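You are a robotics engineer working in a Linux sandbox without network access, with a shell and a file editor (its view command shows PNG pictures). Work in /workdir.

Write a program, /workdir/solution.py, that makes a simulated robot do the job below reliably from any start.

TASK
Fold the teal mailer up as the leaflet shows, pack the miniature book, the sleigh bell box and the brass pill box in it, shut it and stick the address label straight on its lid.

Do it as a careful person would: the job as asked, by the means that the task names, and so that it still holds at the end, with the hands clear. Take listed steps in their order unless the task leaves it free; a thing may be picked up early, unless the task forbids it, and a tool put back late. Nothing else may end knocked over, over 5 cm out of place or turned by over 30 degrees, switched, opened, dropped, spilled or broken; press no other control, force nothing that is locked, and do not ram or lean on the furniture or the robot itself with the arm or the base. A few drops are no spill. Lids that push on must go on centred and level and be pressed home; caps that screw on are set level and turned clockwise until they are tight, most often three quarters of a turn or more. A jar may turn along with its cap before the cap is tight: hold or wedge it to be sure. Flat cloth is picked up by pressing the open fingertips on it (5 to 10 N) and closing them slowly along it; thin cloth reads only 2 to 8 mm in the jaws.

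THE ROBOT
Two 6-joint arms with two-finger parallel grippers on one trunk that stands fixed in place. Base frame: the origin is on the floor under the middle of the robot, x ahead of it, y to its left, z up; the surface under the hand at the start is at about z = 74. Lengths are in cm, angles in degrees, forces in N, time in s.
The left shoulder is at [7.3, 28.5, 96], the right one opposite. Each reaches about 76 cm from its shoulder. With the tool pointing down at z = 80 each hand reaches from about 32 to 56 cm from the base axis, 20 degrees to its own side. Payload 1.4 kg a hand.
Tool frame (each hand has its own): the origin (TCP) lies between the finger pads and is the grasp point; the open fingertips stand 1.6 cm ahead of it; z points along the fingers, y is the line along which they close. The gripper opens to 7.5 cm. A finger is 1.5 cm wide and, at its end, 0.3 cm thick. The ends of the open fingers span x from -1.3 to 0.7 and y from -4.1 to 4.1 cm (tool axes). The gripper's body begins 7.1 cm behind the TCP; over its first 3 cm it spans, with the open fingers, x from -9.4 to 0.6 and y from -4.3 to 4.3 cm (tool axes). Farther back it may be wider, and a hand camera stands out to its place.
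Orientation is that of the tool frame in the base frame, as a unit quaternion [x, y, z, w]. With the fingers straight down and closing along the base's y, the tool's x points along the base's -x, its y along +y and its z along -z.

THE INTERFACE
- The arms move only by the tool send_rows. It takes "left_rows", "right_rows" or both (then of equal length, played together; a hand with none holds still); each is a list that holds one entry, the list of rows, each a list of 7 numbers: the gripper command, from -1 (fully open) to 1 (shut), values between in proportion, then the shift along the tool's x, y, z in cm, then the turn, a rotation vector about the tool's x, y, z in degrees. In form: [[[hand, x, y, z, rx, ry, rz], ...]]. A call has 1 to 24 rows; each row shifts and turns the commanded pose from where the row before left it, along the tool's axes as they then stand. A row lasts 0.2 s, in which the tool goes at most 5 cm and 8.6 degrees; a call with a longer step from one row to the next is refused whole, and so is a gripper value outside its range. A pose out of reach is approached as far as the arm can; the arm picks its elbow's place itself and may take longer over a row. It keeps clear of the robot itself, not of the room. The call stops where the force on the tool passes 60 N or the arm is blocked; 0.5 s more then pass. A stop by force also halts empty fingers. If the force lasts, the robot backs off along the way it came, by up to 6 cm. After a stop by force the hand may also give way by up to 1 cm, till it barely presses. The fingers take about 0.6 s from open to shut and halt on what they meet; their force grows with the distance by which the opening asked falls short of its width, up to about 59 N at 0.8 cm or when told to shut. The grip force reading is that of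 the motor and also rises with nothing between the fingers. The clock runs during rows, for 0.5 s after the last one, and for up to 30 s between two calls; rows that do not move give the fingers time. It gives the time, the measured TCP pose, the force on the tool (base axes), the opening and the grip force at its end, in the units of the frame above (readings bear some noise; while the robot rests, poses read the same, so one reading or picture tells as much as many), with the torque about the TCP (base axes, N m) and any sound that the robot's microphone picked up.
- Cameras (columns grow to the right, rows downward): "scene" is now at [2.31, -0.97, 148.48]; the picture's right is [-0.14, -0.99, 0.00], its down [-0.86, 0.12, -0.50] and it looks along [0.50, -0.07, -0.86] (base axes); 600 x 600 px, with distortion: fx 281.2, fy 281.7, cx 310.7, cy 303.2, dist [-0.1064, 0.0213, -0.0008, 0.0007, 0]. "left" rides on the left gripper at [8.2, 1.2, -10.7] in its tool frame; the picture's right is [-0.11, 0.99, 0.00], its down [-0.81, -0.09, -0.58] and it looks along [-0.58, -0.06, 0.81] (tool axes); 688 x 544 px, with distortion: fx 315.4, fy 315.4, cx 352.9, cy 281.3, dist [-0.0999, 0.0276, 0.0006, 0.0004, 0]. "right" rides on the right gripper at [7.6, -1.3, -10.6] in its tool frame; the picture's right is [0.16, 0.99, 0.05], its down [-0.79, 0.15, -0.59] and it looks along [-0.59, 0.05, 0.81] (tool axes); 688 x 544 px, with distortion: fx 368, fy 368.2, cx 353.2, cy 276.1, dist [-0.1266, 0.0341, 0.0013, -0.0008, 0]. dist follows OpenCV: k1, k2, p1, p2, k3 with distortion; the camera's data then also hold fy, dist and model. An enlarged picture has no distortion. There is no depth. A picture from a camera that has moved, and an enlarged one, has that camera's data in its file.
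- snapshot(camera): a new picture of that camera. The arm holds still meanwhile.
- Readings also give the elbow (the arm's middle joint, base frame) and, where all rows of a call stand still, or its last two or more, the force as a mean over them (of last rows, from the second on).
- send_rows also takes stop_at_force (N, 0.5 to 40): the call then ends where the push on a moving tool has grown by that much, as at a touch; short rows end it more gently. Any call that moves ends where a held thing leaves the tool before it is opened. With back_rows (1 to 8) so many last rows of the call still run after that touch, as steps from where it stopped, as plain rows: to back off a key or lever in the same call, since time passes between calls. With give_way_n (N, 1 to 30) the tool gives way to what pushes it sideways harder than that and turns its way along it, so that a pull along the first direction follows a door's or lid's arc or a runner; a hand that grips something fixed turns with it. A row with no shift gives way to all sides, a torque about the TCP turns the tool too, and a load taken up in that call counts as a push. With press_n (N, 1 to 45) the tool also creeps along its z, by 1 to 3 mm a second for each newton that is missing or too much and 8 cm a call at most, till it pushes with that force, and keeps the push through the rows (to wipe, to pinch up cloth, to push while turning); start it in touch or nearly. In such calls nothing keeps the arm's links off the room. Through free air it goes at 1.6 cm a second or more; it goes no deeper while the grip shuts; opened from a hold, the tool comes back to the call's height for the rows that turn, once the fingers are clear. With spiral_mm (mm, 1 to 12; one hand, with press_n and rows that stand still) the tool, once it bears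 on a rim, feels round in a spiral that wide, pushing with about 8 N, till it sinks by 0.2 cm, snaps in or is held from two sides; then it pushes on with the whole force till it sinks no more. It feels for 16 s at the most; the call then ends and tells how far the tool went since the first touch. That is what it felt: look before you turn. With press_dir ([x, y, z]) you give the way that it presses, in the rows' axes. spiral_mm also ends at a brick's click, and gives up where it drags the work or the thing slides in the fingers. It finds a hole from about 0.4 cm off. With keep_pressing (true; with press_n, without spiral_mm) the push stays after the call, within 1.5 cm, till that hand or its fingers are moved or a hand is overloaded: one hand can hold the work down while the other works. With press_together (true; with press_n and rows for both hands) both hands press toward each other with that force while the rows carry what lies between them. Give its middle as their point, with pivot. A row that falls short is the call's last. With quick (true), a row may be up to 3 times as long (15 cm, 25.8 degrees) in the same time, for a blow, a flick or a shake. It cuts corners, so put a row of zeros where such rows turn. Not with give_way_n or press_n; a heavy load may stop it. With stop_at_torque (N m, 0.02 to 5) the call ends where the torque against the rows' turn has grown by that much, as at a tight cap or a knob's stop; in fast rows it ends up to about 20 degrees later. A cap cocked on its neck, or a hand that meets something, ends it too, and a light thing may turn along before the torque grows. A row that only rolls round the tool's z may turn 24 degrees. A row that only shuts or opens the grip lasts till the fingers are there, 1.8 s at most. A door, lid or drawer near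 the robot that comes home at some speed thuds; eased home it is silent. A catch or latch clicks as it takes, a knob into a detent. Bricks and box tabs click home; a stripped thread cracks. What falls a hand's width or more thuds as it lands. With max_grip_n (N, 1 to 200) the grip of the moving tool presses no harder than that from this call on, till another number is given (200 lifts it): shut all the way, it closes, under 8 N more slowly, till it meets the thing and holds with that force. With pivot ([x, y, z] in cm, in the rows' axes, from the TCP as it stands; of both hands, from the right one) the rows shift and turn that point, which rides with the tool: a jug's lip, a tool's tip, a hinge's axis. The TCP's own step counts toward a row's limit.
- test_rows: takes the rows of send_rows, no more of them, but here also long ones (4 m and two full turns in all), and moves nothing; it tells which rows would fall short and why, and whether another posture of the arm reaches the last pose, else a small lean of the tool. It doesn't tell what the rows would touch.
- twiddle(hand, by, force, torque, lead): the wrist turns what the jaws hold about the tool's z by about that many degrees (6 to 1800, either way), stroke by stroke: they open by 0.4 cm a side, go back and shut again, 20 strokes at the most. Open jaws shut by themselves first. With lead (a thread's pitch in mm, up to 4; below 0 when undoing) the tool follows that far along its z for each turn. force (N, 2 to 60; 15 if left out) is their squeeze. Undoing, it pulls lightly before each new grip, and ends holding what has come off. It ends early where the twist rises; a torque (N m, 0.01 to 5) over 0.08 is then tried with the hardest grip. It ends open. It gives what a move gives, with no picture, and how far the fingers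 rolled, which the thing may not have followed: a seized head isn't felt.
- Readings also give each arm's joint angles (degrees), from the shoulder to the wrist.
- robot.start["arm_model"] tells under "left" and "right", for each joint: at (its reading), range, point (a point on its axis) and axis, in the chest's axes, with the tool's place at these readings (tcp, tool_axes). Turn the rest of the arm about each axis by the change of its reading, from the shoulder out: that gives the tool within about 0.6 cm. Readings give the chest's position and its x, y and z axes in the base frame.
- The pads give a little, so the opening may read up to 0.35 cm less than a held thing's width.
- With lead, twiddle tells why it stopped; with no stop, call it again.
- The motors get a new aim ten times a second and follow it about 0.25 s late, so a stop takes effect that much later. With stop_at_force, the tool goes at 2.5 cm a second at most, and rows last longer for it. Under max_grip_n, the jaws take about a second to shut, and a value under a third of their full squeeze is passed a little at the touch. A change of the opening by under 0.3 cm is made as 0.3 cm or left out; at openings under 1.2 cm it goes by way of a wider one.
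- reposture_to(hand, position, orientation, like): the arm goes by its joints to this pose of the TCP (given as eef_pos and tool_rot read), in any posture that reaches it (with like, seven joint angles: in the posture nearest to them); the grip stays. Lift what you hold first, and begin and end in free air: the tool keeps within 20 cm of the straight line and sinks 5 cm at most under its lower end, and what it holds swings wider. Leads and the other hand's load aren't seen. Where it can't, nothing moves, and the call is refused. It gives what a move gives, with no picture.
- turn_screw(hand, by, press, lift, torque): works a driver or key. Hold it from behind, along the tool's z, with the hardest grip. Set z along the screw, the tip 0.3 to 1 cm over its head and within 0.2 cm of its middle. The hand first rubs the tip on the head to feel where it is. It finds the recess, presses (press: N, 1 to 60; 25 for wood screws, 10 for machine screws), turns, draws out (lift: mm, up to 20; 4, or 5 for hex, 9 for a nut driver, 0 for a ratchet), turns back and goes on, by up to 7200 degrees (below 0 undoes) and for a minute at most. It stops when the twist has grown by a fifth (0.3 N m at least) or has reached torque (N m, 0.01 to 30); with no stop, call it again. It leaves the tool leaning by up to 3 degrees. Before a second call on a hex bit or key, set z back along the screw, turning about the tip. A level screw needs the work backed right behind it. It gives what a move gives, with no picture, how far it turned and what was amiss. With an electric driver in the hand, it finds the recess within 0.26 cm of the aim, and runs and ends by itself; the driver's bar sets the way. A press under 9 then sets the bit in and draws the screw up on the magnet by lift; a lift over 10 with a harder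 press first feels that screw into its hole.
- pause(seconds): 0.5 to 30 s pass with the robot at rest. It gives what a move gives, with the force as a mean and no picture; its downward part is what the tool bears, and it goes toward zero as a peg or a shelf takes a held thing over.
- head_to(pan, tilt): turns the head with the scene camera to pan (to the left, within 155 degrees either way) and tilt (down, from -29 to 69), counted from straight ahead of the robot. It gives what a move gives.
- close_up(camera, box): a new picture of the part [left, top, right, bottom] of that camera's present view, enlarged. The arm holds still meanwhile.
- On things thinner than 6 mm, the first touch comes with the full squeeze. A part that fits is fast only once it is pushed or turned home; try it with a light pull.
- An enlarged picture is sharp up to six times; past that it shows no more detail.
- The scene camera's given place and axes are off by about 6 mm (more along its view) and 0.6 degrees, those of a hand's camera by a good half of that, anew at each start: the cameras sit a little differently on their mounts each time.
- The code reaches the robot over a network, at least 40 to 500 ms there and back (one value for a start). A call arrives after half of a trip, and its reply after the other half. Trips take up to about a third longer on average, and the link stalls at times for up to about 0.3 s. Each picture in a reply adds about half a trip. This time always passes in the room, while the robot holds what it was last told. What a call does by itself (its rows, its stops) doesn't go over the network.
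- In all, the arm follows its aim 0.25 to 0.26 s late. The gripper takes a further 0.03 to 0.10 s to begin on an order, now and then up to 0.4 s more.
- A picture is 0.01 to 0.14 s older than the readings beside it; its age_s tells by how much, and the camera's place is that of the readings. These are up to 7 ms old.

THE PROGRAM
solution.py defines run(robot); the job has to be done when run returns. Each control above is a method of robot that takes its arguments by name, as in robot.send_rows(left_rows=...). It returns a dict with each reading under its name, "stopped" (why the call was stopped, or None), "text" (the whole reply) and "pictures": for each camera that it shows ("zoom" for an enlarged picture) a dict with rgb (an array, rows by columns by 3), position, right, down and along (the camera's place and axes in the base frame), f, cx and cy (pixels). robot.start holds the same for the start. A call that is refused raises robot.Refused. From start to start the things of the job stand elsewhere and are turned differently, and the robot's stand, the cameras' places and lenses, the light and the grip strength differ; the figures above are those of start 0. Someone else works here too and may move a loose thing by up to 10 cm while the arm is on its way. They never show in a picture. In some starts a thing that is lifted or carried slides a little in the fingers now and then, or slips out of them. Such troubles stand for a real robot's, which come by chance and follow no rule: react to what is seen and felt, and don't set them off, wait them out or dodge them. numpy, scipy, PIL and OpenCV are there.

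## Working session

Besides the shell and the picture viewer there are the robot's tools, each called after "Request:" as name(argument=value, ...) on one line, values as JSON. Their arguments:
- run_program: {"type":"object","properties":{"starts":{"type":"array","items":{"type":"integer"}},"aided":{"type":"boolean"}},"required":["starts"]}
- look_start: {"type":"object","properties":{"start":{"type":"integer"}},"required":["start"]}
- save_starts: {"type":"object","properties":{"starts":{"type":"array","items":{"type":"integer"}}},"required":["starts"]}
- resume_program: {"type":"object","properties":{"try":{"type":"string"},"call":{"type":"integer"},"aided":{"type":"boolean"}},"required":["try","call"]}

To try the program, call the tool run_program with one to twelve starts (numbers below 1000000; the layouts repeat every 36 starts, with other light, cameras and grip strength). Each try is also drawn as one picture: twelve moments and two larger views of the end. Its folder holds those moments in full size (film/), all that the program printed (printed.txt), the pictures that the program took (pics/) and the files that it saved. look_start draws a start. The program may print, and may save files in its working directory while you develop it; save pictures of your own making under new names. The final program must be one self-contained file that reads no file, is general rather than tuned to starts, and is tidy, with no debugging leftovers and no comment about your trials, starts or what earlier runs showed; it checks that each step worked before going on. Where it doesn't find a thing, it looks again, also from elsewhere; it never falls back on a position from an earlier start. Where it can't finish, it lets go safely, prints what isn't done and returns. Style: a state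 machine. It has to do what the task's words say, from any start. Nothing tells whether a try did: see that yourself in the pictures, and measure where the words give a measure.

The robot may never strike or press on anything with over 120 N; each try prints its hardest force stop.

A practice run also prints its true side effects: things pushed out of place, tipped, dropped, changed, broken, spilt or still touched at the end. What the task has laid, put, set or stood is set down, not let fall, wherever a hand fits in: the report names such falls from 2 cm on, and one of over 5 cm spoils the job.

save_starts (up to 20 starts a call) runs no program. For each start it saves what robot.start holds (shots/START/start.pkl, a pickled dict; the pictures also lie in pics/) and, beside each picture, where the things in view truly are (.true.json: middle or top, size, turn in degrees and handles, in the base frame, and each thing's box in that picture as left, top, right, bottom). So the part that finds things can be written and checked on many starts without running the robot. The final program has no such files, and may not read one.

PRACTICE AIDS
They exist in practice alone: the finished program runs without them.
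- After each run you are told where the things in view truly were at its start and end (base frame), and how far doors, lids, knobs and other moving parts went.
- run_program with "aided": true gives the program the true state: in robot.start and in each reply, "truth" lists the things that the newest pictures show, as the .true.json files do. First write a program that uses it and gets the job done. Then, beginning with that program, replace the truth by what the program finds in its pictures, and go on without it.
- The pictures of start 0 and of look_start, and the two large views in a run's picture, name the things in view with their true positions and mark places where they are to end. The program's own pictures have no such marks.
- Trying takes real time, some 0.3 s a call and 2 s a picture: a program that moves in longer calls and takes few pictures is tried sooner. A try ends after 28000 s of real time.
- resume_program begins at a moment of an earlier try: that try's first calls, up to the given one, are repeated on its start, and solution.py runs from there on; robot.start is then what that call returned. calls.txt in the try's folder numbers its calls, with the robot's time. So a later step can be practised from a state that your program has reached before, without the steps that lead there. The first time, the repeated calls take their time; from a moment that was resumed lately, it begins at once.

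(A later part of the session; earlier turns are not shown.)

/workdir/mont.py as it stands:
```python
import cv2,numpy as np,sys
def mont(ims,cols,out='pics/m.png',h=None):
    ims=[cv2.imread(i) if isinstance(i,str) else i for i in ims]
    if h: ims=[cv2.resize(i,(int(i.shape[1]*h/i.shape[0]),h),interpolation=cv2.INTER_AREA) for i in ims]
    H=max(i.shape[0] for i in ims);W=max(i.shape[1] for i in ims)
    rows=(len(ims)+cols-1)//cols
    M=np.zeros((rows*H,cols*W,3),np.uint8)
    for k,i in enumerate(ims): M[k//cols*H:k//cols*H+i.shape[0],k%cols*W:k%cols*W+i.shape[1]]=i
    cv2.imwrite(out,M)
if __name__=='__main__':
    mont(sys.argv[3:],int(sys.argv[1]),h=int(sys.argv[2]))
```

```bash
cd /workdir && cat src/h_pack.py; ./ly 119_start7 505 612 260 | head -60
```

```text
IN_VIEW = np.array([2.0, 0.0, 8.0])
PADS = TIP - 0.8 * Z


class Packing(Folding):
    """Packs the things in a row: the pill box in the middle, the others on either side of it."""

    pill_radius = 2.3

    def spot(self, thing):
        """Where the head sees a thing's top, in the box or on the table."""
        top = pose(p=(0, 0, thing.high + 0.5))
        for pan, tilt, middle in ((0, 62, -30), (-15, 55, -35), (0, 62, 10)):
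            found = (find_thing(self.overview(), thing, self.mailer.T @ top, 10, 0.15)
                     or find_thing(self.rig.picture(), thing, pose(p=(44, middle, self.table)) @ top, 34, 0.25))
            if found:
                log('at', thing.name, apply(inv(self.mailer.T), found[0][:3, 3])[:2])
                return found[0]
            self.turn_head(pan, tilt)
        raise Trouble(f"the {thing.name} is not to be seen")

    def inspect(self, thing, top):
        """A thing's pose and width as the right hand's camera sees it from above."""
        arm = self.rig.right
        obstacles, sight = self.obstacles(arm), unit(IN_VIEW - arm.camera_at)
        for _ in range(3):
            views = [arm.within_reach(top @ tip_at(0, turn(Z, heading) @ hand((20, 0)), IN_VIEW), IN_VIEW, 10, 60)
                     for heading in (0, 180, 30, 210, -30, 150, 60, 240, -60, 120, 90, -90)]
            view = max(views, key=lambda T: min(arm.room(T, obstacles), 3) - round(10 * T[2, :3] @ sight, 1))
            self.swing({arm: Station(view, OPEN)})
            self.rig.wait()
            found = find_thing(self.rig.picture(arm), thing, top, 15, 0.08)
            if not found:
                break
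            log(thing.name, found[0][:2, 3], rotvec(found[0])[2], found[1], true_of(thing.name))
            if apart(top, found[0])[0] < 3:
                return found
            top = found[0]
        raise Trouble(f"the {thing.name} does not show in the hand's camera")

    def pick(self, thing, top):
        """Grips a thing across its width and lifts it; gives the lean of the hand that holds it."""
        arm, row = self.rig.right, None
        if thing is PILL_BOX:
            row = self.mailer.T[:3, 1] if self.boxed(top) else (self.spot(BOOK) - self.spot(BELL_BOX))[:3, 3]
        top, width = self.inspect(thing, top)
        if thing is PILL_BOX:
            top, width = pose(pointing(Z, row) @ DOWN, top[:3, 3]), 1.57 * width
        obstacles = self.obstacles(arm)

        def grasp(heading, lean, tilt, lift=0.0):
            R = top[:3, :3] @ turn(Z, heading) @ turn(X, tilt) @ hand((-lean, 0))
            return tip_at((*top[:2, 3], self.table + 1.4 + lift), R, PADS)

        def merit(option):
            room = min(2.5, *(arm.room(grasp(*option, lift), obstacles) for lift in (0, 4)))
            return room + 0.01 * option[1] - 0.08 * abs(option[2]) - 0.001 * apart(arm.aim, grasp(*option))[1]

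        option = max(product((0, 180), (28, 20, 10, 0, -10), (0, -5, 5, -10, 10)), key=merit)
        at = partial(grasp, *option)
        self.swing({arm: Station(at(4), min(width + 1.6, OPEN))})
        self.rig.move({arm: [at(1), Station(at(-0.2), None, -1.5 * Z)]}, 3)
        lift = (arm.pose() - at(0))[2, 3]
        self.peek(f'down {option} {merit(option):.1f} {lift:.2f}', arm)
        for height in np.arange(lift, 1.2, 0.3):
            if self.shut(arm, [at(height), Station(at(height + 0.1), 0.0)], 10) < width + 0.05 + 0.1 * self.attempt:
                break
            # The tray's rim is in the jaws too, so the next grip is a little higher.
            self.rig.move({arm: [Station(arm.aim, min(width + 1.6, OPEN))] * 4})
        self.rig.move({arm: [at(4)]}, 4)
        if not 3.3 < arm.opening < width + 1:
            raise Trouble(f"the {thing.name} is not in the fingers")
        return option[1]

    def stow(self, thing, side, lean):
        """Carries the held thing into the box and sets it on the floor, in the middle or to one side."""
        arm, width = self.rig.right, self.rig.right.opening + 0.1
        depth, back = (0.9, 35) if side else (-1.6, 26)
        droop = 0.55 * thing.long * abs(math.sin(math.radians(back - lean)))
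        if not side:
            self.pill_radius = width / 2

        def at(out, lift, tilt=14, opening=None, force=0.0, nearer=0.0):
            point = (side * (self.pill_radius + width / 2 + out), depth - nearer, CARD + 0.9 + 0.04 * tilt * abs(side) + lift)
            return self.station(point, turn(Y, -side * tilt) @ sided(1, 0, -back), opening, -force * Z, PADS)

        if not self.boxed(arm.aim):
            beside = self.station((17, -1, 5.5 + droop), sided(1, 0, -back), spot=PADS)
            self.swing({arm: beside}, 10)
            self.rig.move({arm: [raised(beside, 4)]})
        self.rig.move({arm: [at(0.6, HIGH + 1.5 + droop, nearer=1.0)]})
        self.peek('over', arm)
        if arm.opening < 3:
            raise Trouble(f"the {thing.name} slipped from the fingers")
        self.rig.move({arm: [at(0.6, 4 + droop), at(0.6, 1 + droop), at(0.6, 0, force=2), at(0, 0, 8, force=1.5)]}, 3)
        self.peek('set', arm)
        self.rig.move({arm: [at(0, 0, 8, width + 0.6)] * 4 + [at(0, 2.5, 8), at(-0.5, HIGH + 1.5, 8, nearer=0.5),
                             at(-0.5, HIGH + 4, 8, nearer=depth + 3)]}, 4, max_grip_n=200)

    def boxed(self, T, across=9.0, depth=6.0):
        return (np.abs(apply(inv(self.mailer.T), T[:3, 3])[:2]) < (across, depth)).all()

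    def pack(self, thing, side):
        limits = (7, 4.5) if self.attempt > 2 else (5.9, 2) if side else (1.2, 3.4)
        self.look()
        top = self.spot(thing)
        if not self.boxed(top, *limits):
            self.stow(thing, side, self.pick(thing, top))
            self.withdraw(1)
            self.look()
            top = self.spot(thing)
        return self.boxed(top, *limits)
[508] clicks 2
[510] STATE make room for packing 
[515] shut 0.26 0.26
[520] STATE pack the pill box 
[523] at pill box [27.75 3. ]
[525] at book [33.48 -4.38]
[527] at sleigh bell box [28.51 8.86]
[530] pill box [45.9 -33.9] -0.0 2.8 [(44.8, -34.2, 74.5, 94.0, 0)]
[533] down (180, 28, 0) 2.8 0.14 @41.4,-6.4,-89 | [27.9 3.5 0.8] [-0.2 0.8 -4. ] 5.98
[535] shut 4.04 4.04
[540] over @41.4,-6.4,-89 | [0.1 -2.4 8.1] [0.4 -0.3 1.2] 4.04
[542] set @41.4,-6.4,-89 | [0.1 -1.9 0.4] [-0.4 0.9 -2.6] 4.04
[546] at pill box [0.15 -2.18]
[547] STATE pack the sleigh bell box 
[550] at sleigh bell box [28.5 9.22]
[553] sleigh bell box [52.58 -34.78] -108.43 4.88 [(51.5, -35.2, 74.7, -110.0, 0)]
[556] down (0, 28, 0) 2.8 0.18 @41.4,-6.4,-89 | [29.3 9.6 0.9] [0.4 0.2 -2.8] 6.5
[558] shut 4.56 4.54
[563] over Wl=-4 @41.4,-6.4,-89 | [-5. 0. 9.2] [-0. 0.2 0.1] 4.54
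[565] set Wl=-4 @41.5,-6.4,-89 | [-4.7 0.8 0.8] [0.4 1.1 -2.4] 4.54
[569] at sleigh bell box [-4.73 0. ]
[570] STATE pack the book 
[573] at book [33.25 -4.23]
[576] book [39.08 -39.71] -96.07 5.49 [(38.0, -40.1, 74.4, -6.0, 0)]
[579] down (180, 28, 0) 2.8 0.82 @41.6,-6.5,-89 | [33.5 -3.7 1.5] [-1. 1.1 -7.7] 7.1
[581] shut 4.99 1.4
[582] shut 1.4 0.0
[583] shut 0.0 0.0
[584] TROUBLE ['pack:1797', 'pick:1761'] the book is not in the fingers
[588] STATE pack the book 1
[591] at book [31.22 4.79]
[594] book [48. -37.34] -93.01 5.52 [(47.1, -37.8, 74.4, -3.0, 0)]
[597] down (0, 20, 0) 2.7 0.16 @41.6,-6.5,-89 | [31.7 4.9 0.8] [0.2 0.4 -3.3] 7.1
[599] shut 5.31 5.31
[604] over @41.6,-6.5,-89 | [5.6 0.1 9.6] [0.1 0. 0.8] 5.31
[606] set @41.6,-6.5,-89 | [4.9 1.2 1.2] [-0.5 1.1 -4.2] 5.31
[610] at book [4.5 0.3]
[611] STATE make room for the lid 
```

```bash
cd /workdir && ./ly 119_start11 535 630 260 | head -40; echo; ./ly 119_start25 530 575 260 | head -30; cat src/z_dev.py | head -75
```

```text
[535] set @40.7,14.6,-90 | [-5.3 0.8 0.9] [1.3 0.1 -1.3] 4.93
[540] at sleigh bell box [-4.8 -0.08]
[541] STATE pack the book 
[544] at book [38.13 15.22]
[547] book [55.38 -23.97] 53.13 5.52 [(55.1, -24.1, 74.9, 142.0, 0)]
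[550] down (0, 28, 0) 2.8 0.08 @40.6,14.8,-91 | [38.3 15.7 0.8] [0.1 1.4 -3.4] 7.1
[552] shut 5.84 5.84
[555] shut 5.84 5.84
[558] shut 5.84 5.84
[561] shut 5.84 5.84
[563] TROUBLE ['pack:1797', 'pick:1761'] the book is not in the fingers
[567] STATE pack the book 1
[570] at book [38.11 15.09]
[573] book [55.22 -23.85] -125.54 5.52 [(55.0, -24.0, 74.9, 144.0, 0)]
[576] down (180, 28, 0) 2.8 0.06 @40.6,14.8,-91 | [38. 15.4 0.8] [0.1 1.3 -3.2] 7.1
[578] shut 5.84 5.84
[581] shut 5.84 5.84
[584] shut 5.84 5.84
[587] shut 5.81 5.81
[589] TROUBLE ['pack:1797', 'pick:1761'] the book is not in the fingers
[593] STATE pack the book 2
[596] at book [37.84 15.04]
[599] book [55.11 -23.66] -126.87 5.52 [(54.8, -23.8, 74.9, 144.0, 0)]
[602] down (180, 28, 0) 2.8 0.09 @40.6,14.8,-91 | [38. 15.3 0.8] [-0.1 1.4 -3.5] 7.1
[604] shut 5.84 5.84
[607] shut 5.84 5.84
[610] shut 5.84 5.84
[613] shut 5.21 5.21
[618] over @40.6,14.8,-91 | [5.8 0. 9.3] [1. -0.1 0.5] 5.21
[620] set @40.6,14.7,-91 | [5.1 1.3 1.6] [-0.4 0.5 -3.4] 5.21
[625] at book [4.65 0.15]
[626] STATE make room for the lid 

[532] STATE pack the pill box 
[535] at pill box [33.07 0.12]
[537] at book [24.8 0.36]
[539] at sleigh bell box [39.97 2.95]
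[542] pill box [40.75 -34.64] 180.0 2.72 [(39.9, -33.8, 74.6, 57.0, 0)]
[545] down (180, 28, 0) 2.8 0.20 Tr=80 Ir=99 Wr=4 @41.1,-0.6,-92 | [33.9 -0.1 0.9] [0.7 1. -5.1] 5.88
[547] shut 4.08 4.06
[548] TEXT ['stopped in row 5 (right hand): the held thing left the tool; the commanded pose is now the measured one']
[549] TROUBLE ['pack:1797', 'pick:1761'] the pill box is not in the fingers
[555] STATE pack the pill box 1
[558] at pill box [33.95 0.04]
[560] at book [24.8 0.37]
[562] at sleigh bell box [39.98 2.93]
[565] pill box [40.42 -35.52] -0.0 2.72 [(39.7, -34.6, 74.6, 78.0, 0)]
[568] down (180, 28, 0) 2.8 0.21 Tr=80 Ir=99 Wr=4 @41.1,-0.6,-92 | [34.9 -0.3 0.9] [0.6 1. -5.2] 5.88
[570] shut 4.06 4.06
[575] over Tr=80 Ir=99 @41.1,-0.6,-92 | [0.2 -2.4 8.1] [0.4 -0.4 0.9] 4.06


import pickle, traceback, time, glob
np.set_printoptions(precision=2, suppress=True, linewidth=220)
LOG = None
def log(*a):
    global LOG
    if LOG is None: LOG = open('log.txt', 'w')
    print(f'[{Spy.n}]', *[round(float(x), 2) if isinstance(x, (float, np.floating)) else x for x in a], file=LOG, flush=True)
SHORT = {'front wall': 'front', 'back wall': 'back', 'lid': 'lid', 'tuck flap': 'tuck'}
for _w, _s in (('left', -1), ('right', 1)):
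    SHORT.update({f'{_w} outer wall': ('outer', _s), f'{_w} wall top': ('top', _s), f'{_w} inner wall': ('inner', _s), f'{_w} front ear': ('front ear', _s), f'{_w} back ear': ('back ear', _s), f'{_w} lid wing': ('wing', _s)})
def nm(n): return n if isinstance(n, str) else {'outer': 'O', 'top': 'T', 'inner': 'I', 'front ear': 'FE', 'back ear': 'BE', 'wing': 'W'}[n[0]] + 'l r'[n[1] + 1]
def fmt(a, least=.9): return ' '.join(f'{nm(n)}={a[n]:.0f}' for n in NAMES if n in a and abs(a[n]) > least)
def truth_text():
    a, m = parse(Spy.truth)
    return fmt({k: v for k, v in a.items() if abs(v - 90) > (7 if 'ear' in k[0] else 6 if k[0] in ('top', 'inner') else 4) or k in ('lid', 'tuck') or k[0] == 'wing'}, 2.5) + (f" @{m['centre'][0]},{m['centre'][1]},{m['yaw']:.0f}" + f" tilt{m['tilt']}" * (m['tilt'] > 0) if m else '')
def parse(truth):
    a, m = {}, None
    for t in truth or []:
        if t['name'][12:] in SHORT and t['name'].startswith('teal'): a[SHORT[t['name'][12:]]] = t['now']
        if t['name'] == 'teal mailer': m = t
    return a, m
class Spy:
    n = 0; truth = None; still = False
    def __init__(s, robot): s.r = robot; s.start = robot.start; s.Refused = robot.Refused
    def __getattr__(s, name):
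        def f(**k):
            r = getattr(s.r, name)(**k); Spy.n += 1
            if r['pictures']:
                Spy.truth = (Spy.truth if Spy.still else []) + (r.get('truth') or [])
            Spy.still = bool(r['pictures'])
            extra = [l for l in r['text'].splitlines() if not l.startswith(('left_', 'right_', 'clock', 'chest', 'head pan', 'stops so far', 'left joints allow', 'right joints allow'))]
            if extra and not r['pictures']: log('TEXT', extra)
            return r
        return f
_pic = Rig.picture
def _picture(self, arm=None, box=None):
    p = _pic(self, arm, box); tag = f'p{Spy.n:03d}_{arm.name[0] if arm else "s"}'
    cv2.imwrite(tag + '.jpg', p.rgb[..., ::-1], [cv2.IMWRITE_JPEG_QUALITY, 97, cv2.IMWRITE_JPEG_SAMPLING_FACTOR, cv2.IMWRITE_JPEG_SAMPLING_FACTOR_444])
    m = JOB.mailer
    pickle.dump(dict(T=p.T, focal=p.focal, centre=p.centre, dist=p.dist, hidden=cv2.imencode('.png', p.hidden)[1], truth=Spy.truth, M=m and (m.T, dict(m.angles)), hands={a.side: (a.pose(), a.opening) for a in self.arms.values()}), open(tag + '.pk', 'wb'))
    return p
Rig.picture = _picture
def plain(o):
    if type(o).__module__ == Arm.__module__ and not isinstance(o, type): return {'__c': type(o).__name__, **{k: plain(v) for k, v in vars(o).items() if k not in ('robot', 'teal', 'arm', 'arms')}}
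    return o
def unplain(d):
    if isinstance(d, dict) and '__c' in d:
        o = object.__new__(globals()[d['__c']]); vars(o).update({k: unplain(v) for k, v in d.items() if k != '__c'}); return o
    return d
def restore(path, robot):
    state, d = pickle.load(open(path, 'rb')); job = unplain(d)
    job.arms = job.rig.arms = {-1: job.rig.left, 1: job.rig.right}; job.rig.robot = robot; vars(job).setdefault('seated', set())
    return state, job
def run(robot):
    global JOB
    robot = Spy(robot)
    if robot.start.get('clock', 1) > 0:
        clock = lambda r: float(open(f'/workdir/runs/{r[0]}/calls.txt').readlines()[int(r[1]) - 1].split()[1])
        r = min([(x + '::').split(':') for x in RESUME.split()], key=lambda r: abs(clock(r) - robot.start['clock']))
        state, job = restore(f'/workdir/runs/{r[0]}/ck{int(r[1]):03d}.pkl', robot); Spy.n = int(r[1]); state, stop = r[2].replace('_', ' ') or FROM or state, r[3].replace('_', ' ') or STOP
    else:
        state, stop, job = None, STOP, Job(robot)
    JOB = job
    full = lambda n: n and next(k for k in job.states() if n in k)
    try:
        job.run(full(state), full(stop) or None)
        log('END cpu', time.process_time())
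    except Exception:
        log('\n'.join(l for l in traceback.format_exc().splitlines() if l.strip(' ~^'))[-700:])
```

```bash
cd /workdir && grep -n "BOOK\b.*=\|BELL_BOX.*=\|Thing = " src/e_vision.py | head; for d in runs/11[2-9]_start*; do awk -v d=$(basename $d) '/STATE pack/{s=$0} /\] down /{printf "\n%s %s lift=%s %s%s%s:", d, substr(s,index(s,"the ")+4,6), $7, $3,$4,$5; f=1} f&&/\] shut /{printf " %s", $4} /\] over |TROUBLE/{if(f&&/TROUBLE/)printf " FAIL"; f=0}' $d/log.txt; done | grep -E "book|FAIL" | cut -c1-110
```

```text
337:Thing = namedtuple("Thing", "name colour long wide high")
339:BOOK = Thing("book", Colour(112, 38, 0.22), 6.8, 5.0, 1.6)
340:BELL_BOX = Thing("sleigh bell box", Colour(228, 24, 0.4), 7.5, 4.8, 2.0)
113_start7 book  lift=0.79 (180,28,0): 5.28
115_start11 book  lift=0.13 (180,28,0): 5.84
115_start11 book 1 lift=0.67 (180,28,0): 5.25
115_start13 book  lift=-0.35 (180,28,0): 5.23
115_start19 book  lift=-0.06 (0,10,0): 2.46 0.28 0.0 0.0 FAIL
115_start19 book 1 lift=-0.10 (0,10,0): 4.84
115_start21 book  lift=-0.00 (0,28,0): 5.12 FAIL
115_start21 book 1 lift=-0.03 (0,28,0): 5.12
115_start31 book  lift=0.61 (180,28,0): 5.34
116_start14 book  lift=0.39 (180,10,5): 5.17
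116_start17 sleigh lift=1.82 (180,28,0): FAIL
116_start17 book  lift=-0.05 (180,28,0): 4.65
116_start18 book  lift=0.10 (0,28,0): 5.06
116_start18 book 1 lift=-0.70 (180,28,0): 5.1
116_start22 book  lift=0.66 (180,28,-5): 4.79
116_start23 book  lift=0.09 (0,28,0): 5.0
116_start24 book  lift=0.57 (0,28,0): 5.35
116_start26 book  lift=0.03 (180,28,0): 5.4
116_start4 book  lift=0.11 (0,28,0): 5.07
116_start61 book  lift=0.74 (0,28,0): 4.64
117_start27 book  lift=0.20 (0,28,0): 4.78
117_start28 book  lift=0.54 (180,28,0): 4.65
117_start32 book  lift=0.14 (0,20,0): 4.86
117_start8 book  lift=0.05 (0,28,0): 5.22
118_start1 book  lift=1.42 (180,-10,0): FAIL
118_start1 book 1 lift=0.16 (180,20,0): 5.4
118_start12 book  lift=0.02 (180,28,0): 5.06
118_start19 book  lift=-0.08 (0,10,0): 4.84
118_start2 book  lift=0.07 (180,-10,0): 5.08
118_start20 book  lift=0.14 (0,28,0): 5.22
118_start26 book  lift=0.50 (0,28,0): 5.33
118_start28 book  lift=0.02 (180,28,0): 4.68
118_start31 book  lift=0.55 (0,28,0): 5.37
118_start33 book  lift=0.13 (180,28,0): 4.65
118_start34 book  lift=0.20 (0,0,0): 5.2
118_start4 book  lift=0.10 (180,28,0): 5.05
118_start5 book  lift=-0.07 (180,28,0): 4.69
119_start0 book  lift=0.64 (180,28,0): 4.76
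119_start10 book  lift=0.25 (180,28,0): 4.71
119_start11 book  lift=0.08 (0,28,0): 5.84 5.84 5.84 5.84 FAIL
119_start11 book 1 lift=0.06 (180,28,0): 5.84 5.84 5.84 5.81 FAIL
119_start11 book 2 lift=0.09 (180,28,0): 5.84 5.84 5.84 5.21
119_start12 book  lift=0.05 (180,28,0): 5.06
119_start13 book  lift=-0.27 (180,28,0): 5.25
119_start16 book  lift=0.35 (180,20,0): 5.19
119_start2 book  lift=0.10 (180,-10,0): 5.12
119_start25 pill b lift=0.20 (180,28,0): 4.06 FAIL
119_start25 book  lift=0.65 (0,28,0): 4.63
119_start26 book  lift=0.53 (180,28,0): 5.35
119_start7 book  lift=0.82 (180,28,0): 1.4 0.0 0.0 FAIL
119_start7 book 1 lift=0.16 (0,20,0): 5.31
119_start9 book  lift=-0.08 (180,28,0): 5.3
```

```bash
cd /workdir && ls runs/119_start7 | grep -E "p5(7|8|9).*jpg"; ls runs/119_start11 | grep -E "p5(4|5).*jpg"; python3 mont.py 2 500 runs/119_start7/p576_r.jpg runs/119_start7/p594_r.jpg runs/119_start11/p547_r.jpg runs/119_start11/p573_r.jpg
```

```text
p571_s.jpg
p572_s.jpg
p573_s.jpg
p576_r.jpg
p579_s.jpg
p589_s.jpg
p590_s.jpg
p591_s.jpg
p594_r.jpg
p597_s.jpg
p540_s.jpg
p542_s.jpg
p543_s.jpg
p544_s.jpg
p547_r.jpg
p550_s.jpg
```

View /workdir/pics/m.png

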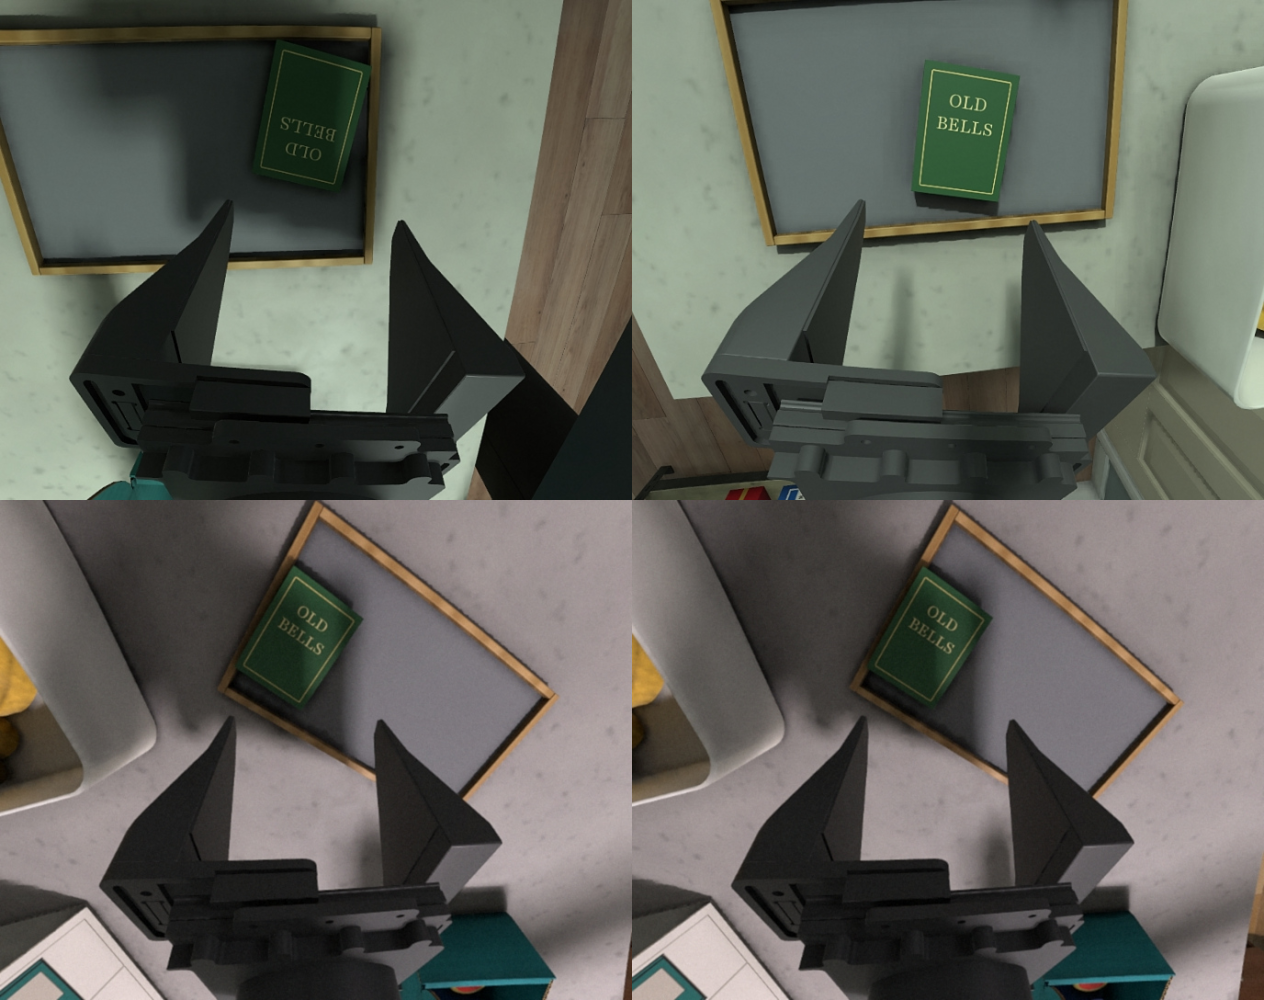

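```bash
cd /workdir && grep -n "^HALF_LONG\|^EAR_X\|WING_X *=\|^CARD\|^HIGH\|^TUCK_Y\|^WING" src/c_model.py; for d in runs/11[7-9]_start*; do awk -v d=$(basename $d) '/STATE fold the tuck/{f=1} f&&/pin before 8/{a=$6" "$7" "$8} f&&/pinned/{b=$4" "$5" "$6} f&&/\] shut lid/{c=$0; sub(/.*shut lid/,"lid",c)} f&&/teal above/{print d,a,b,c,$NF; f=0}' $d/log.txt; done | cut -c1-200
```

```text
4:CARD = 0.3
5:HALF_LONG, HALF_WIDE, HIGH = 9.82, 5.9, 6.31
6:EAR_X, WING_X, WING, ROLL = 9.49, 8.72, 5.33, 0.67
117_start27 [-9.2 -1.8 6.5] [-9.6 -2.4 5.2] lid=92 tuck=88 Wl=95 @40.3,-7.7,-89 | [-4.3 -6.6  5.7] [ -2.4   2.2 -14. ] 4.93 @40.3,-7.6,-89
117_start28 [-8.9 -1.7 6.5] [-9.3 -2.4 5.4] lid=86 tuck=93 Wl=103 Wr=93 @40.8,-2.9,-92 | [-4.5 -6.   6.5] [ -3.3   1.4 -15.3] 4.95 tilt68
117_start32 [-9.2 -1.8 6.6] [-9.5 -2.5 5.3] lid=92 tuck=88 Wl=94 @43.7,-2.8,-85 | [-4.  -6.6  5.7] [ -3.    2.  -13.8] 4.84 @43.5,-2.8,-84
117_start8 [-9.2 -1.7 6.4] [-9.3 -2.5 5.3] lid=92 tuck=88 Wl=95 @39.4,-0.8,-91 | [-3.6 -7.3  5.7] [ -3.4   2.  -15.3] 4.98 @39.4,-0.8,-91
118_start1 [-9. -2. 6.5] [-9.4 -2.7 5.3] lid=92 tuck=88 Wl=95 Wr=93 @40.5,-4.4,-90 | [-3.8 -6.2  5.7] [ -2.3   1.1 -13.3] 4.88 @40.3,-4.5,-89
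118_start12 [-9.3 -1.9 6.7] [-9.9 -2.5 5.6] lid=91 tuck=88 Wl=94 @41.1,-8.2,-90 | [-4.2 -6.8  5.7] [ -3.1   2.5 -14.7] 5.06 @41.1,-8.2,-90
118_start19 [-9.2 -1.9 6.6] [-9.3 -2.7 5.4] lid=92 tuck=88 Wl=92 Wr=95 @41.9,-3.0,-92 | [-4.1 -5.9  5.8] [ -2.    0.8 -11.9] 4.84 @41.6,-3.4,-90
118_start2 [-9. -1.7 6.6] [-9.4 -2.3 5.4] lid=92 tuck=88 Wl=94 @40.3,-5.3,-91 | [-3.2 -7.3  5.7] [ -4.7   2.8 -17.5] 5.08 @41.0,-4.9,-91
118_start20 [-9.2 -2.1 6.4] [-9.4 -2.6 5.3] lid=91 tuck=88 Wl=95 @40.4,8.6,-89 | [-4.2 -6.3  5.7] [ -1.9   0.7 -11.5] 4.97 @40.3,8.5,-89
118_start26 [-9.2 -1.9 6.5] [-9.4 -2.6 5.6] lid=84 tuck=94 Wl=95 Wr=94 @39.8,5.7,-91 | [-4.7 -4.1  6.8] [ -1.8  -1.6 -11.9] 5.04 @37.2,5.0,-87
118_start28 [-9.2 -1.8 6.5] [-9.5 -2.6 5.4] lid=92 tuck=88 Wl=92 @41.5,-2.6,-91 | [-3.8 -6.6  5.7] [ -3.2   1.6 -14. ] 4.92 @41.5,-2.6,-91
118_start31 [-9.2 -2. 6.5] [-9.5 -2.5 5.6] lid=92 tuck=88 Wl=93 Wr=95 @40.1,5.4,-89 | [-3.4 -7.   5.7] [ -3.5   1.6 -14.3] 4.9 @40.1,5.4,-89
118_start33 [-9.2 -2. 6.5] [-9.6 -2.6 5.2] lid=92 tuck=88 Wl=94 @42.4,-6.2,-89 | [-4.  -6.4  5.8] [ -2.7   2.  -13.7] 4.83 @42.2,-6.4,-87
118_start34 [-9.3 -2.1 6.3] [-9.6 -3.2 5. lid=92 tuck=88 Wl=93 @40.7,-6.6,-87 | [-3.8 -7.6  5.8] [ -3.6   3.3 -17.2] 5.07 @40.7,-6.6,-87
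118_start4 [-9.1 -2. 6.5] [-9.5 -2.5 5.4] lid=84 tuck=94 Wl=94 Wr=94 @40.4,-0.6,-90 | [-4.3 -3.9  6.9] [ -2.9  -1.4 -13.3] 4.95 @38.0,-1.1,-86
118_start5 [-9.2 -1.8 6.6] [-9.6 -2.2 5.6] lid=92 tuck=88 Wl=91 @41.3,2.4,-92 | [-4.  -6.6  5.7] [ -2.8   1.2 -12.6] 4.88 @40.9,1.9,-90
119_start0 [-9.2 -2.1 6.4] [-9.6 -2.9 5. lid=91 tuck=88 Wl=93 @41.7,-8.0,-91 | [-4.4 -5.8  5.7] [ -1.    0.4 -11. ] 4.95 @41.7,-8.0,-91
119_start10 [-9.2 -2. 6.6] [-9.6 -2.8 5.5] lid=92 tuck=88 Wl=94 @39.5,-7.1,-90 | [-4.2 -6.3  5.7] [ -2.5   1.4 -13.7] 4.98 @39.4,-7.2,-90
119_start11 [-9.1 -1.9 6.6] [-9.1 -2.6 5.7] lid=92 tuck=88 Wl=96 Wr=94 @40.3,4.8,-89 | [-3.2 -6.9  5.7] [ -3.8   2.3 -14.5] 4.93 @40.5,4.9,-87
119_start12 [-9.2 -2. 6.7] [-9.8 -2.6 5.6] lid=91 tuck=88 Wl=95 @41.3,-8.3,-90 | [-4.1 -6.2  5.6] [ -2.4   1.2 -12.8] 4.92 @41.3,-8.3,-90
119_start13 [-9.1 -2.1 6.5] [-9.6 -2.5 5.4] lid=92 tuck=88 Wl=92 @40.0,3.0,-90 | [-4.1 -6.6  5.6] [ -2.8   1.1 -12.5] 4.94 @39.8,2.8,-89
119_start16 [-9.2 -2. 6.5] [-9.8 -2.7 5.2] lid=92 tuck=88 Wl=93 @40.1,-8.4,-92 | [-4.5 -6.2  5.8] [ -1.4   1.3 -12.6] 5.0 @40.0,-8.4,-92
119_start2 [-9.1 -1.8 6.6] [-9.5 -2.5 5.5] lid=92 tuck=88 Wl=93 Wr=95 @39.9,-5.1,-93 | [-3.5 -7.2  5.7] [ -4.8   2.4 -16.7] 5.02 @39.9,-5.1,-92
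119_start25 [-9.2 -2. 6.6] [-9.5 -2.6 5.5] lid=92 tuck=88 Wl=94 @41.3,-0.6,-93 | [-3.8 -6.7  5.7] [ -3.7   2.1 -14.5] 4.96 @41.3,-0.7,-93
119_start26 [-9.1 -1.9 6.6] [-9.2 -2.6 5.6] lid=77 tuck=100 Wl=97 @41.7,6.1,-91 | [-4.3 -5.3  7.6] [ -4.6   1.  -16.9] 5.11 @40.6,5.7,-88
119_start7 [-8.8 -1.6 7.3] [-9.3 -2.1 6.1] lid=83 tuck=95 Wl=127 Wr=97 @42.2,-7.6,-93 | [-4.4 -5.7  7. ] [ -5.    2.5 -19.4] 4.9 @42.1,-6.6,-78
119_start9 [-9.1 -2.1 6.5] [-9.3 -2.7 5.7] lid=92 tuck=88 Wl=92 @40.4,5.5,-89 | [-3.5 -7.2  5.8] [ -3.6   2.7 -14.5] 4.98 @40.4,5.5,-89
```

```bash
cd /workdir && cat src/f_job.py; ./ly 119_start25 630 682 200
```

```text
def hand(lean=(0, 0), heading=0.0):
    """Fingers down with the gripper's bulge toward the heading, the top leaning by degrees toward (x, y)."""
    return turn([-lean[1], lean[0], 0], 1.0) @ turn(Z, heading) @ DOWN


def tip_at(point, R, spot=TIP):
    """The tool pose that puts a spot of the hand at a point."""
    return pose(R, point - R @ spot)


def polar(size, degrees):
    return size * np.array([math.cos(math.radians(degrees)), math.sin(math.radians(degrees))])


def backed(station, distance):
    """A station drawn back along the fingers."""
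    return Station(station.pose @ pose(p=-distance * Z), station.opening)


def raised(station, height):
    return Station(pose(p=height * Z) @ station.pose, station.opening)


TABLE = block((-200, 200), (-200, 200), (-10, 0))
# Where a hand looks at the blank from: shift from its middle, lean and heading, as for the right hand.
VIEWS = (((0, 0, 14), (-10, -5), 20), ((-6, -6, 10), (0, 0), -20), ((-9, -10, 8), (-20, -20), -50),
         ((6, -10, 7), (-5, 10), 0), ((12, 0, 12), (-25, -10), 30), ((3, 7, 6), (-10, -25), 60),
         ((-5, 6, 10), (10, -20), 95), ((-12, 0, 6), (-25, 0), 120), ((-6, -8, 6), (15, -10), 80),
         ((-10, -3, 7), (0, -35), 10))


class Bench:
    """What the robot knows of its work, and the moves and looks that all steps share."""

    def __init__(self, robot):
        self.rig = Rig(robot)
        self.arms = self.rig.arms
        self.scene = self.mailer = self.label = None
        self.table, self.fixtures, self.seated, self.attempt = 74.0, {}, set(), 0

    def obstacles(self, arm=None, place=None):
        """The table, the mailer at its own or another place, what stands around and, for an arm, the other hand."""
        boxes = [(pose(p=self.table * Z), TABLE), *self.fixtures.values()]
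        if self.mailer:
            place = self.mailer.T if place is None else place
            boxes += zip((place @ T for T in folded(self.mailer.angles).values()), OUTLINES)
        if arm:
            other = self.arms[-arm.side]
            boxes += [(other.aim, block((-10, 1.5), (-5.5, 5.5), (-21, -4))),
                      (other.aim, other.camera_at + block((-8, 3), (-3, 3), (-3, 3)))]
        return Boxes(boxes)

    def swing(self, goals, speed=18.0):
        """Brings hands to their stations or plain poses through free air."""
        ways = {}
        for arm, goal in goals.items():
            T, grip, _ = goal if isinstance(goal, Station) else Station(goal)
            grip = arm.grip if grip is None else grip
            end, spare = arm.joints_for(arm.within_reach(T))
            if spare < 0.5:
                raise Trouble(f"the {arm.name} hand cannot reach its station (joints {end.round()})")
            ways[arm] = [Station(arm.at(q), grip, np.zeros(3)) for q in arm.way(end, grip, self.obstacles(arm), speed)]
        rows = max(map(len, ways.values()))
        self.rig.follow({arm: way + way[-1:] * (rows - len(way)) for arm, way in ways.items()})

    def rest(self, *arms):
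        """Takes hands up and aside, out of the head's view."""
        self.swing({arm: pose(hand((-15, 10 * arm.side)), (28, -47 * arm.side, 103)) for arm in arms})
        for arm in arms:
            if arm.adrift:
                log('anchor', arm.name, arm.reading[:3, 3])
                self.rig.anchor(arm)
                log('anchored', arm.reading[:3, 3])

    def overview(self):
        """An enlarged picture of the mailer from the head."""
        pixels = self.scene.project(np.vstack([*map(apply, self.mailer.places(), OUTLINES)]))
        middle, half = (pixels.min(0) + pixels.max(0)) / 2, np.ptp(pixels, axis=0).max() / 2 + 18
        return self.rig.picture(box=np.clip([*middle - half, *middle + half], 0, len(self.scene.rgb)))

    def look(self, ranges=(), slide=1.5, arms=()):
        """Measures the mailer's place and angles anew; ranges bound the creases that may have moved."""
        T, angles, results = self.mailer.T, self.mailer.angles, []
        for lost in (False, True):
            self.mailer.T, self.mailer.angles = T, dict(angles)
            if lost:
                search_mailer(self.mailer, self.rig.picture(), 16, range(-48, 49, 8))
            pictures = [self.overview(), *map(self.rig.picture, arms)]
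            expected, matched = track_mailer(self.mailer, pictures, slide, dict(ranges))
            log('tipshift', *[self.mailer.T[:3, :3].T @ (apply(p.T @ inv(p.arm.mount()), TIP) - apply(p.arm.pose(), TIP)) for p in pictures[1:]]) if arms else 0
            log('LOOK', self.mailer.T[:2, 3].round(1), round(rotvec(self.mailer.T)[2], 1), fmt({k: self.mailer.angles[k] for k in ranges}, -1), f'{matched.sum()}/{expected.sum():.0f}', *[f'{nm(n)}:{b}/{a:.0f}' for n, a, b in zip(NAMES, expected, matched) if n in ranges and b < .5 * a], '| true', truth_text())
            results.append((matched.sum() - 0.2 * expected.sum(), self.mailer.T, self.mailer.angles))
            if matched.sum() >= 0.45 * expected.sum():
                return
        merit, self.mailer.T, self.mailer.angles = max(results, key=lambda result: result[0])
        if merit < 0:
            self.mailer.T, self.mailer.angles = T, angles
            raise Trouble("the mailer is lost from sight")

    def turn_head(self, pan, tilt):
        self.rig.take(self.rig.robot.head_to(pan=pan, tilt=tilt))
        self.scene = self.rig.picture()

    def find_blank(self):
        """Finds the flat blank, and by its known shape the table's height and the head camera's aim."""
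        self.rest(*self.arms.values())
        self.turn_head(*((0, 62), (20, 55), (-20, 55))[self.attempt % 3])
        mailer = Mailer(pose(p=(42, 0, self.table)))
        if search_mailer(mailer, self.scene, 32, range(0, 360, 8)) < 0.45:
            return False
        self.mailer = mailer
        view = self.overview()
        given = view.T
        expected, matched, _ = fit_mailer(mailer, [view], 3.0, {}, [(1.5, 0.7)], (2.5, 1.5, 0.8, 0.4, 0.2))
        shift = pose(p=given[:3, 3] - view.T[:3, 3])
        mailer.T = shift @ mailer.T
        log('blank', mailer.T[:3, 3], rotvec(mailer.T)[2], matched.sum(), expected.sum(), truth_text())
        if matched.sum() < 0.4 * expected.sum():
            return False
        self.table, self.rig.scene_mount = mailer.T[2, 3], inv(given) @ shift @ view.T
        return True

    def find_label(self, picture):
        """Finds the label on its feeder in a picture from the head."""
        rough, _ = match_label(picture, pose(p=(42, 28, self.table + FEEDER_HIGH)), 36, 0.4, range(-180, 1, 10))
        self.label, match = match_label(picture, rough, 2, 0.2, range(0, 360, 3))
        self.fixtures["feeder"] = self.label, np.vstack([FEEDER, LABEL])
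        log('label', self.label[:3, 3], rotvec(self.label)[2], match, true_of('address label'))
        return match > 0.33

    def survey(self):
        """Finds what stands around the blank: the label's feeder, the tray and the open carton."""
        if self.attempt:
            self.turn_head(*((12, 58), (-12, 58), (0, 52))[self.attempt % 3])
            self.look()
        self.scene = picture = self.rig.picture()
        tops = [find_thing(picture, thing, pose(p=(42, -30, self.table + 2)), 34, 0.25) for thing in THINGS]
        middles = [found[0][:2, 3] for found in tops if found]
        if len(middles) < 2:
            return False
        self.fixtures["tray"] = find_tray(picture, pose(p=(*np.mean(middles, 0), self.table)))
        T, match = find_carton(picture, pose(p=(64, 34, self.table)))
        if match > 0.25:
            self.fixtures["carton"] = T, CARTON
        log({k: (T[:2, 3].round(1), round(rotvec(T)[2])) for k, (T, _) in self.fixtures.items()}, match, true_of('order tray'))
        return self.find_label(picture)

    def sight(self, arm, slack=1.5, reaches=()):
        """Refines an arm's calibration by its camera's view of the mailer, whose angles may be off by some degrees."""
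        self.rig.wait()
        picture = self.rig.picture(arm)
        expected, matched, spread = fit_mailer(self.mailer, [picture], 0.0, dict.fromkeys(NAMES[1:], slack),
                                               [(2.0, 5.0)], (*reaches, 0.8, 0.4, 0.2, 0.2))
        log(arm.name, int(expected.sum()), matched.sum(), 'miss', picture.T[:3, 3] - (arm.pose() @ arm.mount())[:3, 3]); before = apply(arm.pose(), TIP)
        if matched.sum() > max(80, 0.4 * expected.sum()):
            arm.sightings.append((arm.kinematics.solve(arm.reading)[0], arm.play(), picture.T, spread[-6:, -6:]))
            arm.calibrate()
            arm.aim = arm.pose()
        log('sight', arm.name, int(expected.sum()), matched.sum(), apply(picture.T @ inv(arm.mount()), TIP) - before, apply(arm.pose(), TIP) - before) if slack else 0
        return picture

    def calibrate(self, s):
        """Looks at the blank from many poses with one hand and fits that arm's errors."""
        arm, pictures, place = self.arms[s], [], self.mailer.T
        arm.sightings, arm.errors, arm.camera_at = [], 0 * arm.errors, arm.given_mount[:3, 3]
        arm.aim, obstacles = arm.pose(), self.obstacles()
        for shift, lean, heading in VIEWS:
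            middle = apply(place, (0, 5, 0)) + np.multiply(shift, (1, s, 1))
            views = [arm.within_reach(pose(hand(np.multiply(lean, (1, s)), s * heading * share), middle + extra), TIP, 6, 50)
                     for extra in (0, 4 * X, 5 * Z, 9 * X, 5 * (X + Z + s * Y), 14 * X) for share in (1, 0.6)]
            with suppress(Trouble):
                self.swing({arm: Station(max(views, key=lambda T: min(arm.room(T, obstacles), 3)), OPEN)})
            pictures.append(self.sight(arm, 0.0, (4.0, 3.0, 2.0) * (len(arm.sightings) < 2) + (1.5,)))
        for _ in range(3):
            arm.camera_at = sight_fingertips(arm, pictures)
            arm.calibrate()
        log(len(arm.sightings), 'camera', arm.camera_at - arm.given_mount[:3, 3], 'zeros', arm.errors[:6].round(1))
        self.rest(arm)
        self.look()
        return len(arm.sightings) >= 6 and apart(place, self.mailer.T)[0] < 0.4
[630] STATE fold the right wing 
[631] LOOK [42.2 -1.1] -92.7 lid=-1 Wr=4 349/425 @41.1,-0.6,-92
[635] sight left 262 216 [0.08 0.22 0.08] [0.02 0.04 0.01]
[637] pin before 8 | [-9.2 -2. 6.6] [1.9 1.1 -2.2] 0.0
[638] pin before 26.0 | [-9.3 -2. 6.4] [1.8 0.9 -10. ] 0.0
[639] pinned | [-9.6 -2.6 5.5] [0.6 0.2 -26. ] 0.0
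[643] shut 0.23 0.23
[648] over lid=-5 Tr=80 Wr=166 @41.1,-0.7,-93 | [4.5 5. 12.7] [0.2 0.7 0.9] 0.0
[654] LOOK [42.1 -1.2] -93.3 lid=-1 Wr=97 362/456 lid:2/22 @41.1,-0.7,-93
[655] STATE fold the left wing 
[656] LOOK [42.1 -1.2] -93.3 lid=-1 Wl=1 361/456 lid:3/22 @41.1,-0.7,-93
[660] sight right 422 349 [0.01 -0.08 0.02] [-0.01 -0.03 0.01]
[662] pin before 8 | [8.9 -1.8 6.7] [-0.7 0.8 -1.5] 0.0
[663] pin before 26.0 | [8.9 -1.8 6.4] [-0. 0.3 -8.7] 0.0
[664] pinned | [9.4 -2.3 5.4] [2. -0.5 -23.5] 0.0
[668] shut 0.23 0.23
[673] over lid=-5 Wl=162 Wr=96 @41.2,-0.5,-93 | [-4.6 5.1 12.7] [-0.3 -0.4 0.9] 0.0
[679] LOOK [42.3 -1.1] -93.1 lid=0 Wl=94 355/450 lid:6/25 @41.2,-0.5,-93
[680] STATE fold the tuck flap 
[681] LOOK [42.3 -1.1] -93.1 tuck=3 355/453 @41.2,-0.5,-93
```

```bash
cd /workdir && grep -H " camera \[" runs/11[89]_start*/log.txt | sed 's/runs\///; s/\/log.txt//; s/zeros.*//' | paste - - | cut -c1-150; for d in runs/11[89]_start*; do echo $(basename $d) $(grep "pin before 8" $d/log.txt | sed 's/.*| *\[/[/; s/\].*//' | awk '{printf "%s ", $NF}'); done
```

```text
118_start1:[39] 10 camera [-0.06 -0.11 -0.07] 	118_start1:[72] 10 camera [ 0.18  0.28 -0.08] 
118_start12:[39] 10 camera [-0.06  0.2   0.38] 	118_start12:[72] 10 camera [ 0.19  0.16 -0.02] 
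118_start19:[39] 10 camera [0.18 0.04 0.36] 	118_start19:[72] 10 camera [ 0.56  0.41 -0.24] 
118_start2:[39] 10 camera [ 0.31 -0.21  0.06] 	118_start2:[72] 10 camera [ 0.15  0.22 -0.39] 
118_start20:[39] 10 camera [ 0.4   0.14 -0.18] 	118_start20:[72] 10 camera [ 0.34  0.22 -0.21] 
118_start26:[39] 10 camera [ 0.49  0.18 -0.21] 	118_start26:[72] 10 camera [-0.59 -0.04  0.27] 
118_start28:[39] 10 camera [ 0.41 -0.11 -0.14] 	118_start28:[72] 10 camera [ 0.41 -0.02  0.08] 
118_start31:[39] 10 camera [-0.12 -0.26  0.22] 	118_start31:[72] 10 camera [-0.11 -0.26  0.13] 
118_start33:[39] 10 camera [0.03 0.37 0.05] 	118_start33:[72] 10 camera [ 0.24  0.26 -0.05] 
118_start34:[39] 10 camera [0.16 0.16 0.14] 	118_start34:[72] 10 camera [ 0.11  0.46 -0.01] 
118_start4:[39] 10 camera [ 0.51  0.03 -0.42] 	118_start4:[72] 10 camera [ 0.47 -0.06 -0.29] 
118_start5:[39] 10 camera [0.11 0.13 0.25] 	118_start5:[72] 9 camera [ 0.02  0.4  -0.08] 
119_start0:[39] 10 camera [ 0.61 -0.17 -0.12] 	119_start0:[72] 10 camera [ 0.06  0.17 -0.19] 
119_start10:[39] 10 camera [ 0.68  0.21 -0.54] 	119_start10:[72] 10 camera [-0.3   0.36 -0.07] 
119_start11:[39] 10 camera [0.14 0.01 0.18] 	119_start11:[73] 10 camera [ 0.16  0.18 -0.04] 
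119_start12:[39] 10 camera [-0.07  0.2   0.38] 	119_start12:[72] 10 camera [ 0.2   0.16 -0.02] 
119_start13:[39] 10 camera [ 0.66  0.4  -0.67] 	119_start13:[72] 10 camera [ 0.13  0.2  -0.37] 
119_start16:[39] 10 camera [-0.12 -0.14  0.37] 	119_start16:[72] 10 camera [ 0.21 -0.   -0.  ] 
119_start2:[39] 10 camera [ 0.31 -0.22  0.07] 	119_start2:[72] 10 camera [ 0.16  0.2  -0.41] 
119_start25:[39] 10 camera [-0.12 -0.26  0.56] 	119_start25:[72] 10 camera [ 0.03  0.12 -0.03] 
119_start26:[39] 10 camera [ 0.47  0.18 -0.17] 	119_start26:[72] 10 camera [-0.59 -0.04  0.27] 
119_start30:[39] 10 camera [ 0.24 -0.02  0.08] 	119_start30:[73] 9 camera [-0.15  0.45  0.42] 
119_start7:[39] 10 camera [-0.75  0.36  1.01] 	119_start7:[72] 10 camera [ 0.12  0.03 -0.04] 
119_start9:[39] 10 camera [-0.11  0.12  0.04] 	119_start9:[73] 10 camera [ 0.65  0.25 -0.48] 
118_start1 0.6 0.3 0.5 0.4 0.3 0.4 0.4 0.3 6.5 6.6 6.5
118_start12 0.5 0.5 0.3 0.4 0.9 0.5 0.3 0.3 0.3 6.7 6.5 6.7
118_start19 0.6 0.3 0.4 0.4 0.3 0.4 0.4 0.4 6.5 6.6 6.6
118_start2 0.6 0.3 0.5 0.5 0.3 0.4 0.4 0.3 6.6 6.6 6.6
118_start20 0.5 0.2 0.3 0.2 0.2 0.3 0.3 0.3 6.4 6.5 6.4
118_start26 0.7 0.4 0.4 0.4 0.4 0.5 0.4 0.3 6.5 6.6 6.5
118_start28 0.6 0.3 0.5 0.4 0.3 0.4 0.3 0.3 6.5 6.5 6.5
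118_start31 0.6 0.3 0.4 0.4 0.4 0.4 0.4 0.3 6.5 6.5 6.5
118_start33 0.6 0.3 0.4 0.4 0.3 0.4 0.4 0.4 0.3 6.5 6.5 6.5
118_start34 0.6 0.3 0.3 0.3 0.2 0.4 0.4 0.4 6.3 6.6 6.3
118_start4 0.7 0.3 0.5 0.4 0.3 0.4 0.4 0.3 6.5 6.5 6.5
118_start5 0.5 0.3 0.4 0.4 0.3 0.4 0.4 0.4 0.3 6.5 6.5 6.6
119_start0 0.5 0.2 0.4 0.3 0.2 0.4 0.3 0.2 6.4 6.5 6.4
119_start10 0.7 0.4 0.5 0.4 0.4 0.5 0.4 0.5 0.4 0.4 6.7 6.6 6.6
119_start11 0.6 0.3 0.4 0.4 0.4 0.4 0.4 0.4 0.4 6.5 6.5 6.6
119_start12 0.5 0.5 0.3 0.5 1.7 0.5 0.3 0.2 6.8 6.4 6.7
119_start13 0.6 0.3 0.4 0.4 0.3 0.4 0.4 0.2 6.5 6.3 6.5
119_start16 0.6 0.3 0.4 0.4 0.3 0.4 0.4 0.4 0.4 0.4 6.6 6.6 6.5
119_start2 0.6 0.4 0.4 0.5 0.4 0.4 0.3 0.3 0.3 6.6 6.6 6.6
119_start25 0.6 0.3 0.4 0.4 0.3 0.4 0.4 0.3 6.6 6.7 6.6
119_start26 0.7 0.4 0.5 0.4 0.4 0.5 0.4 0.4 6.7 6.6 6.6 6.6
119_start30 0.6 0.3 0.4 0.4 0.3 0.3 0.3 0.3 0.4 0.4 0.4
119_start7 1.3 1.2 1.3 1.2 1.3 1.2 1.2 0.4 0.3 0.3 0.3 7.3 6.5 7.3
119_start9 0.6 0.2 0.4 0.4 0.3 0.3 0.4 0.3 6.6 6.5 6.5
```

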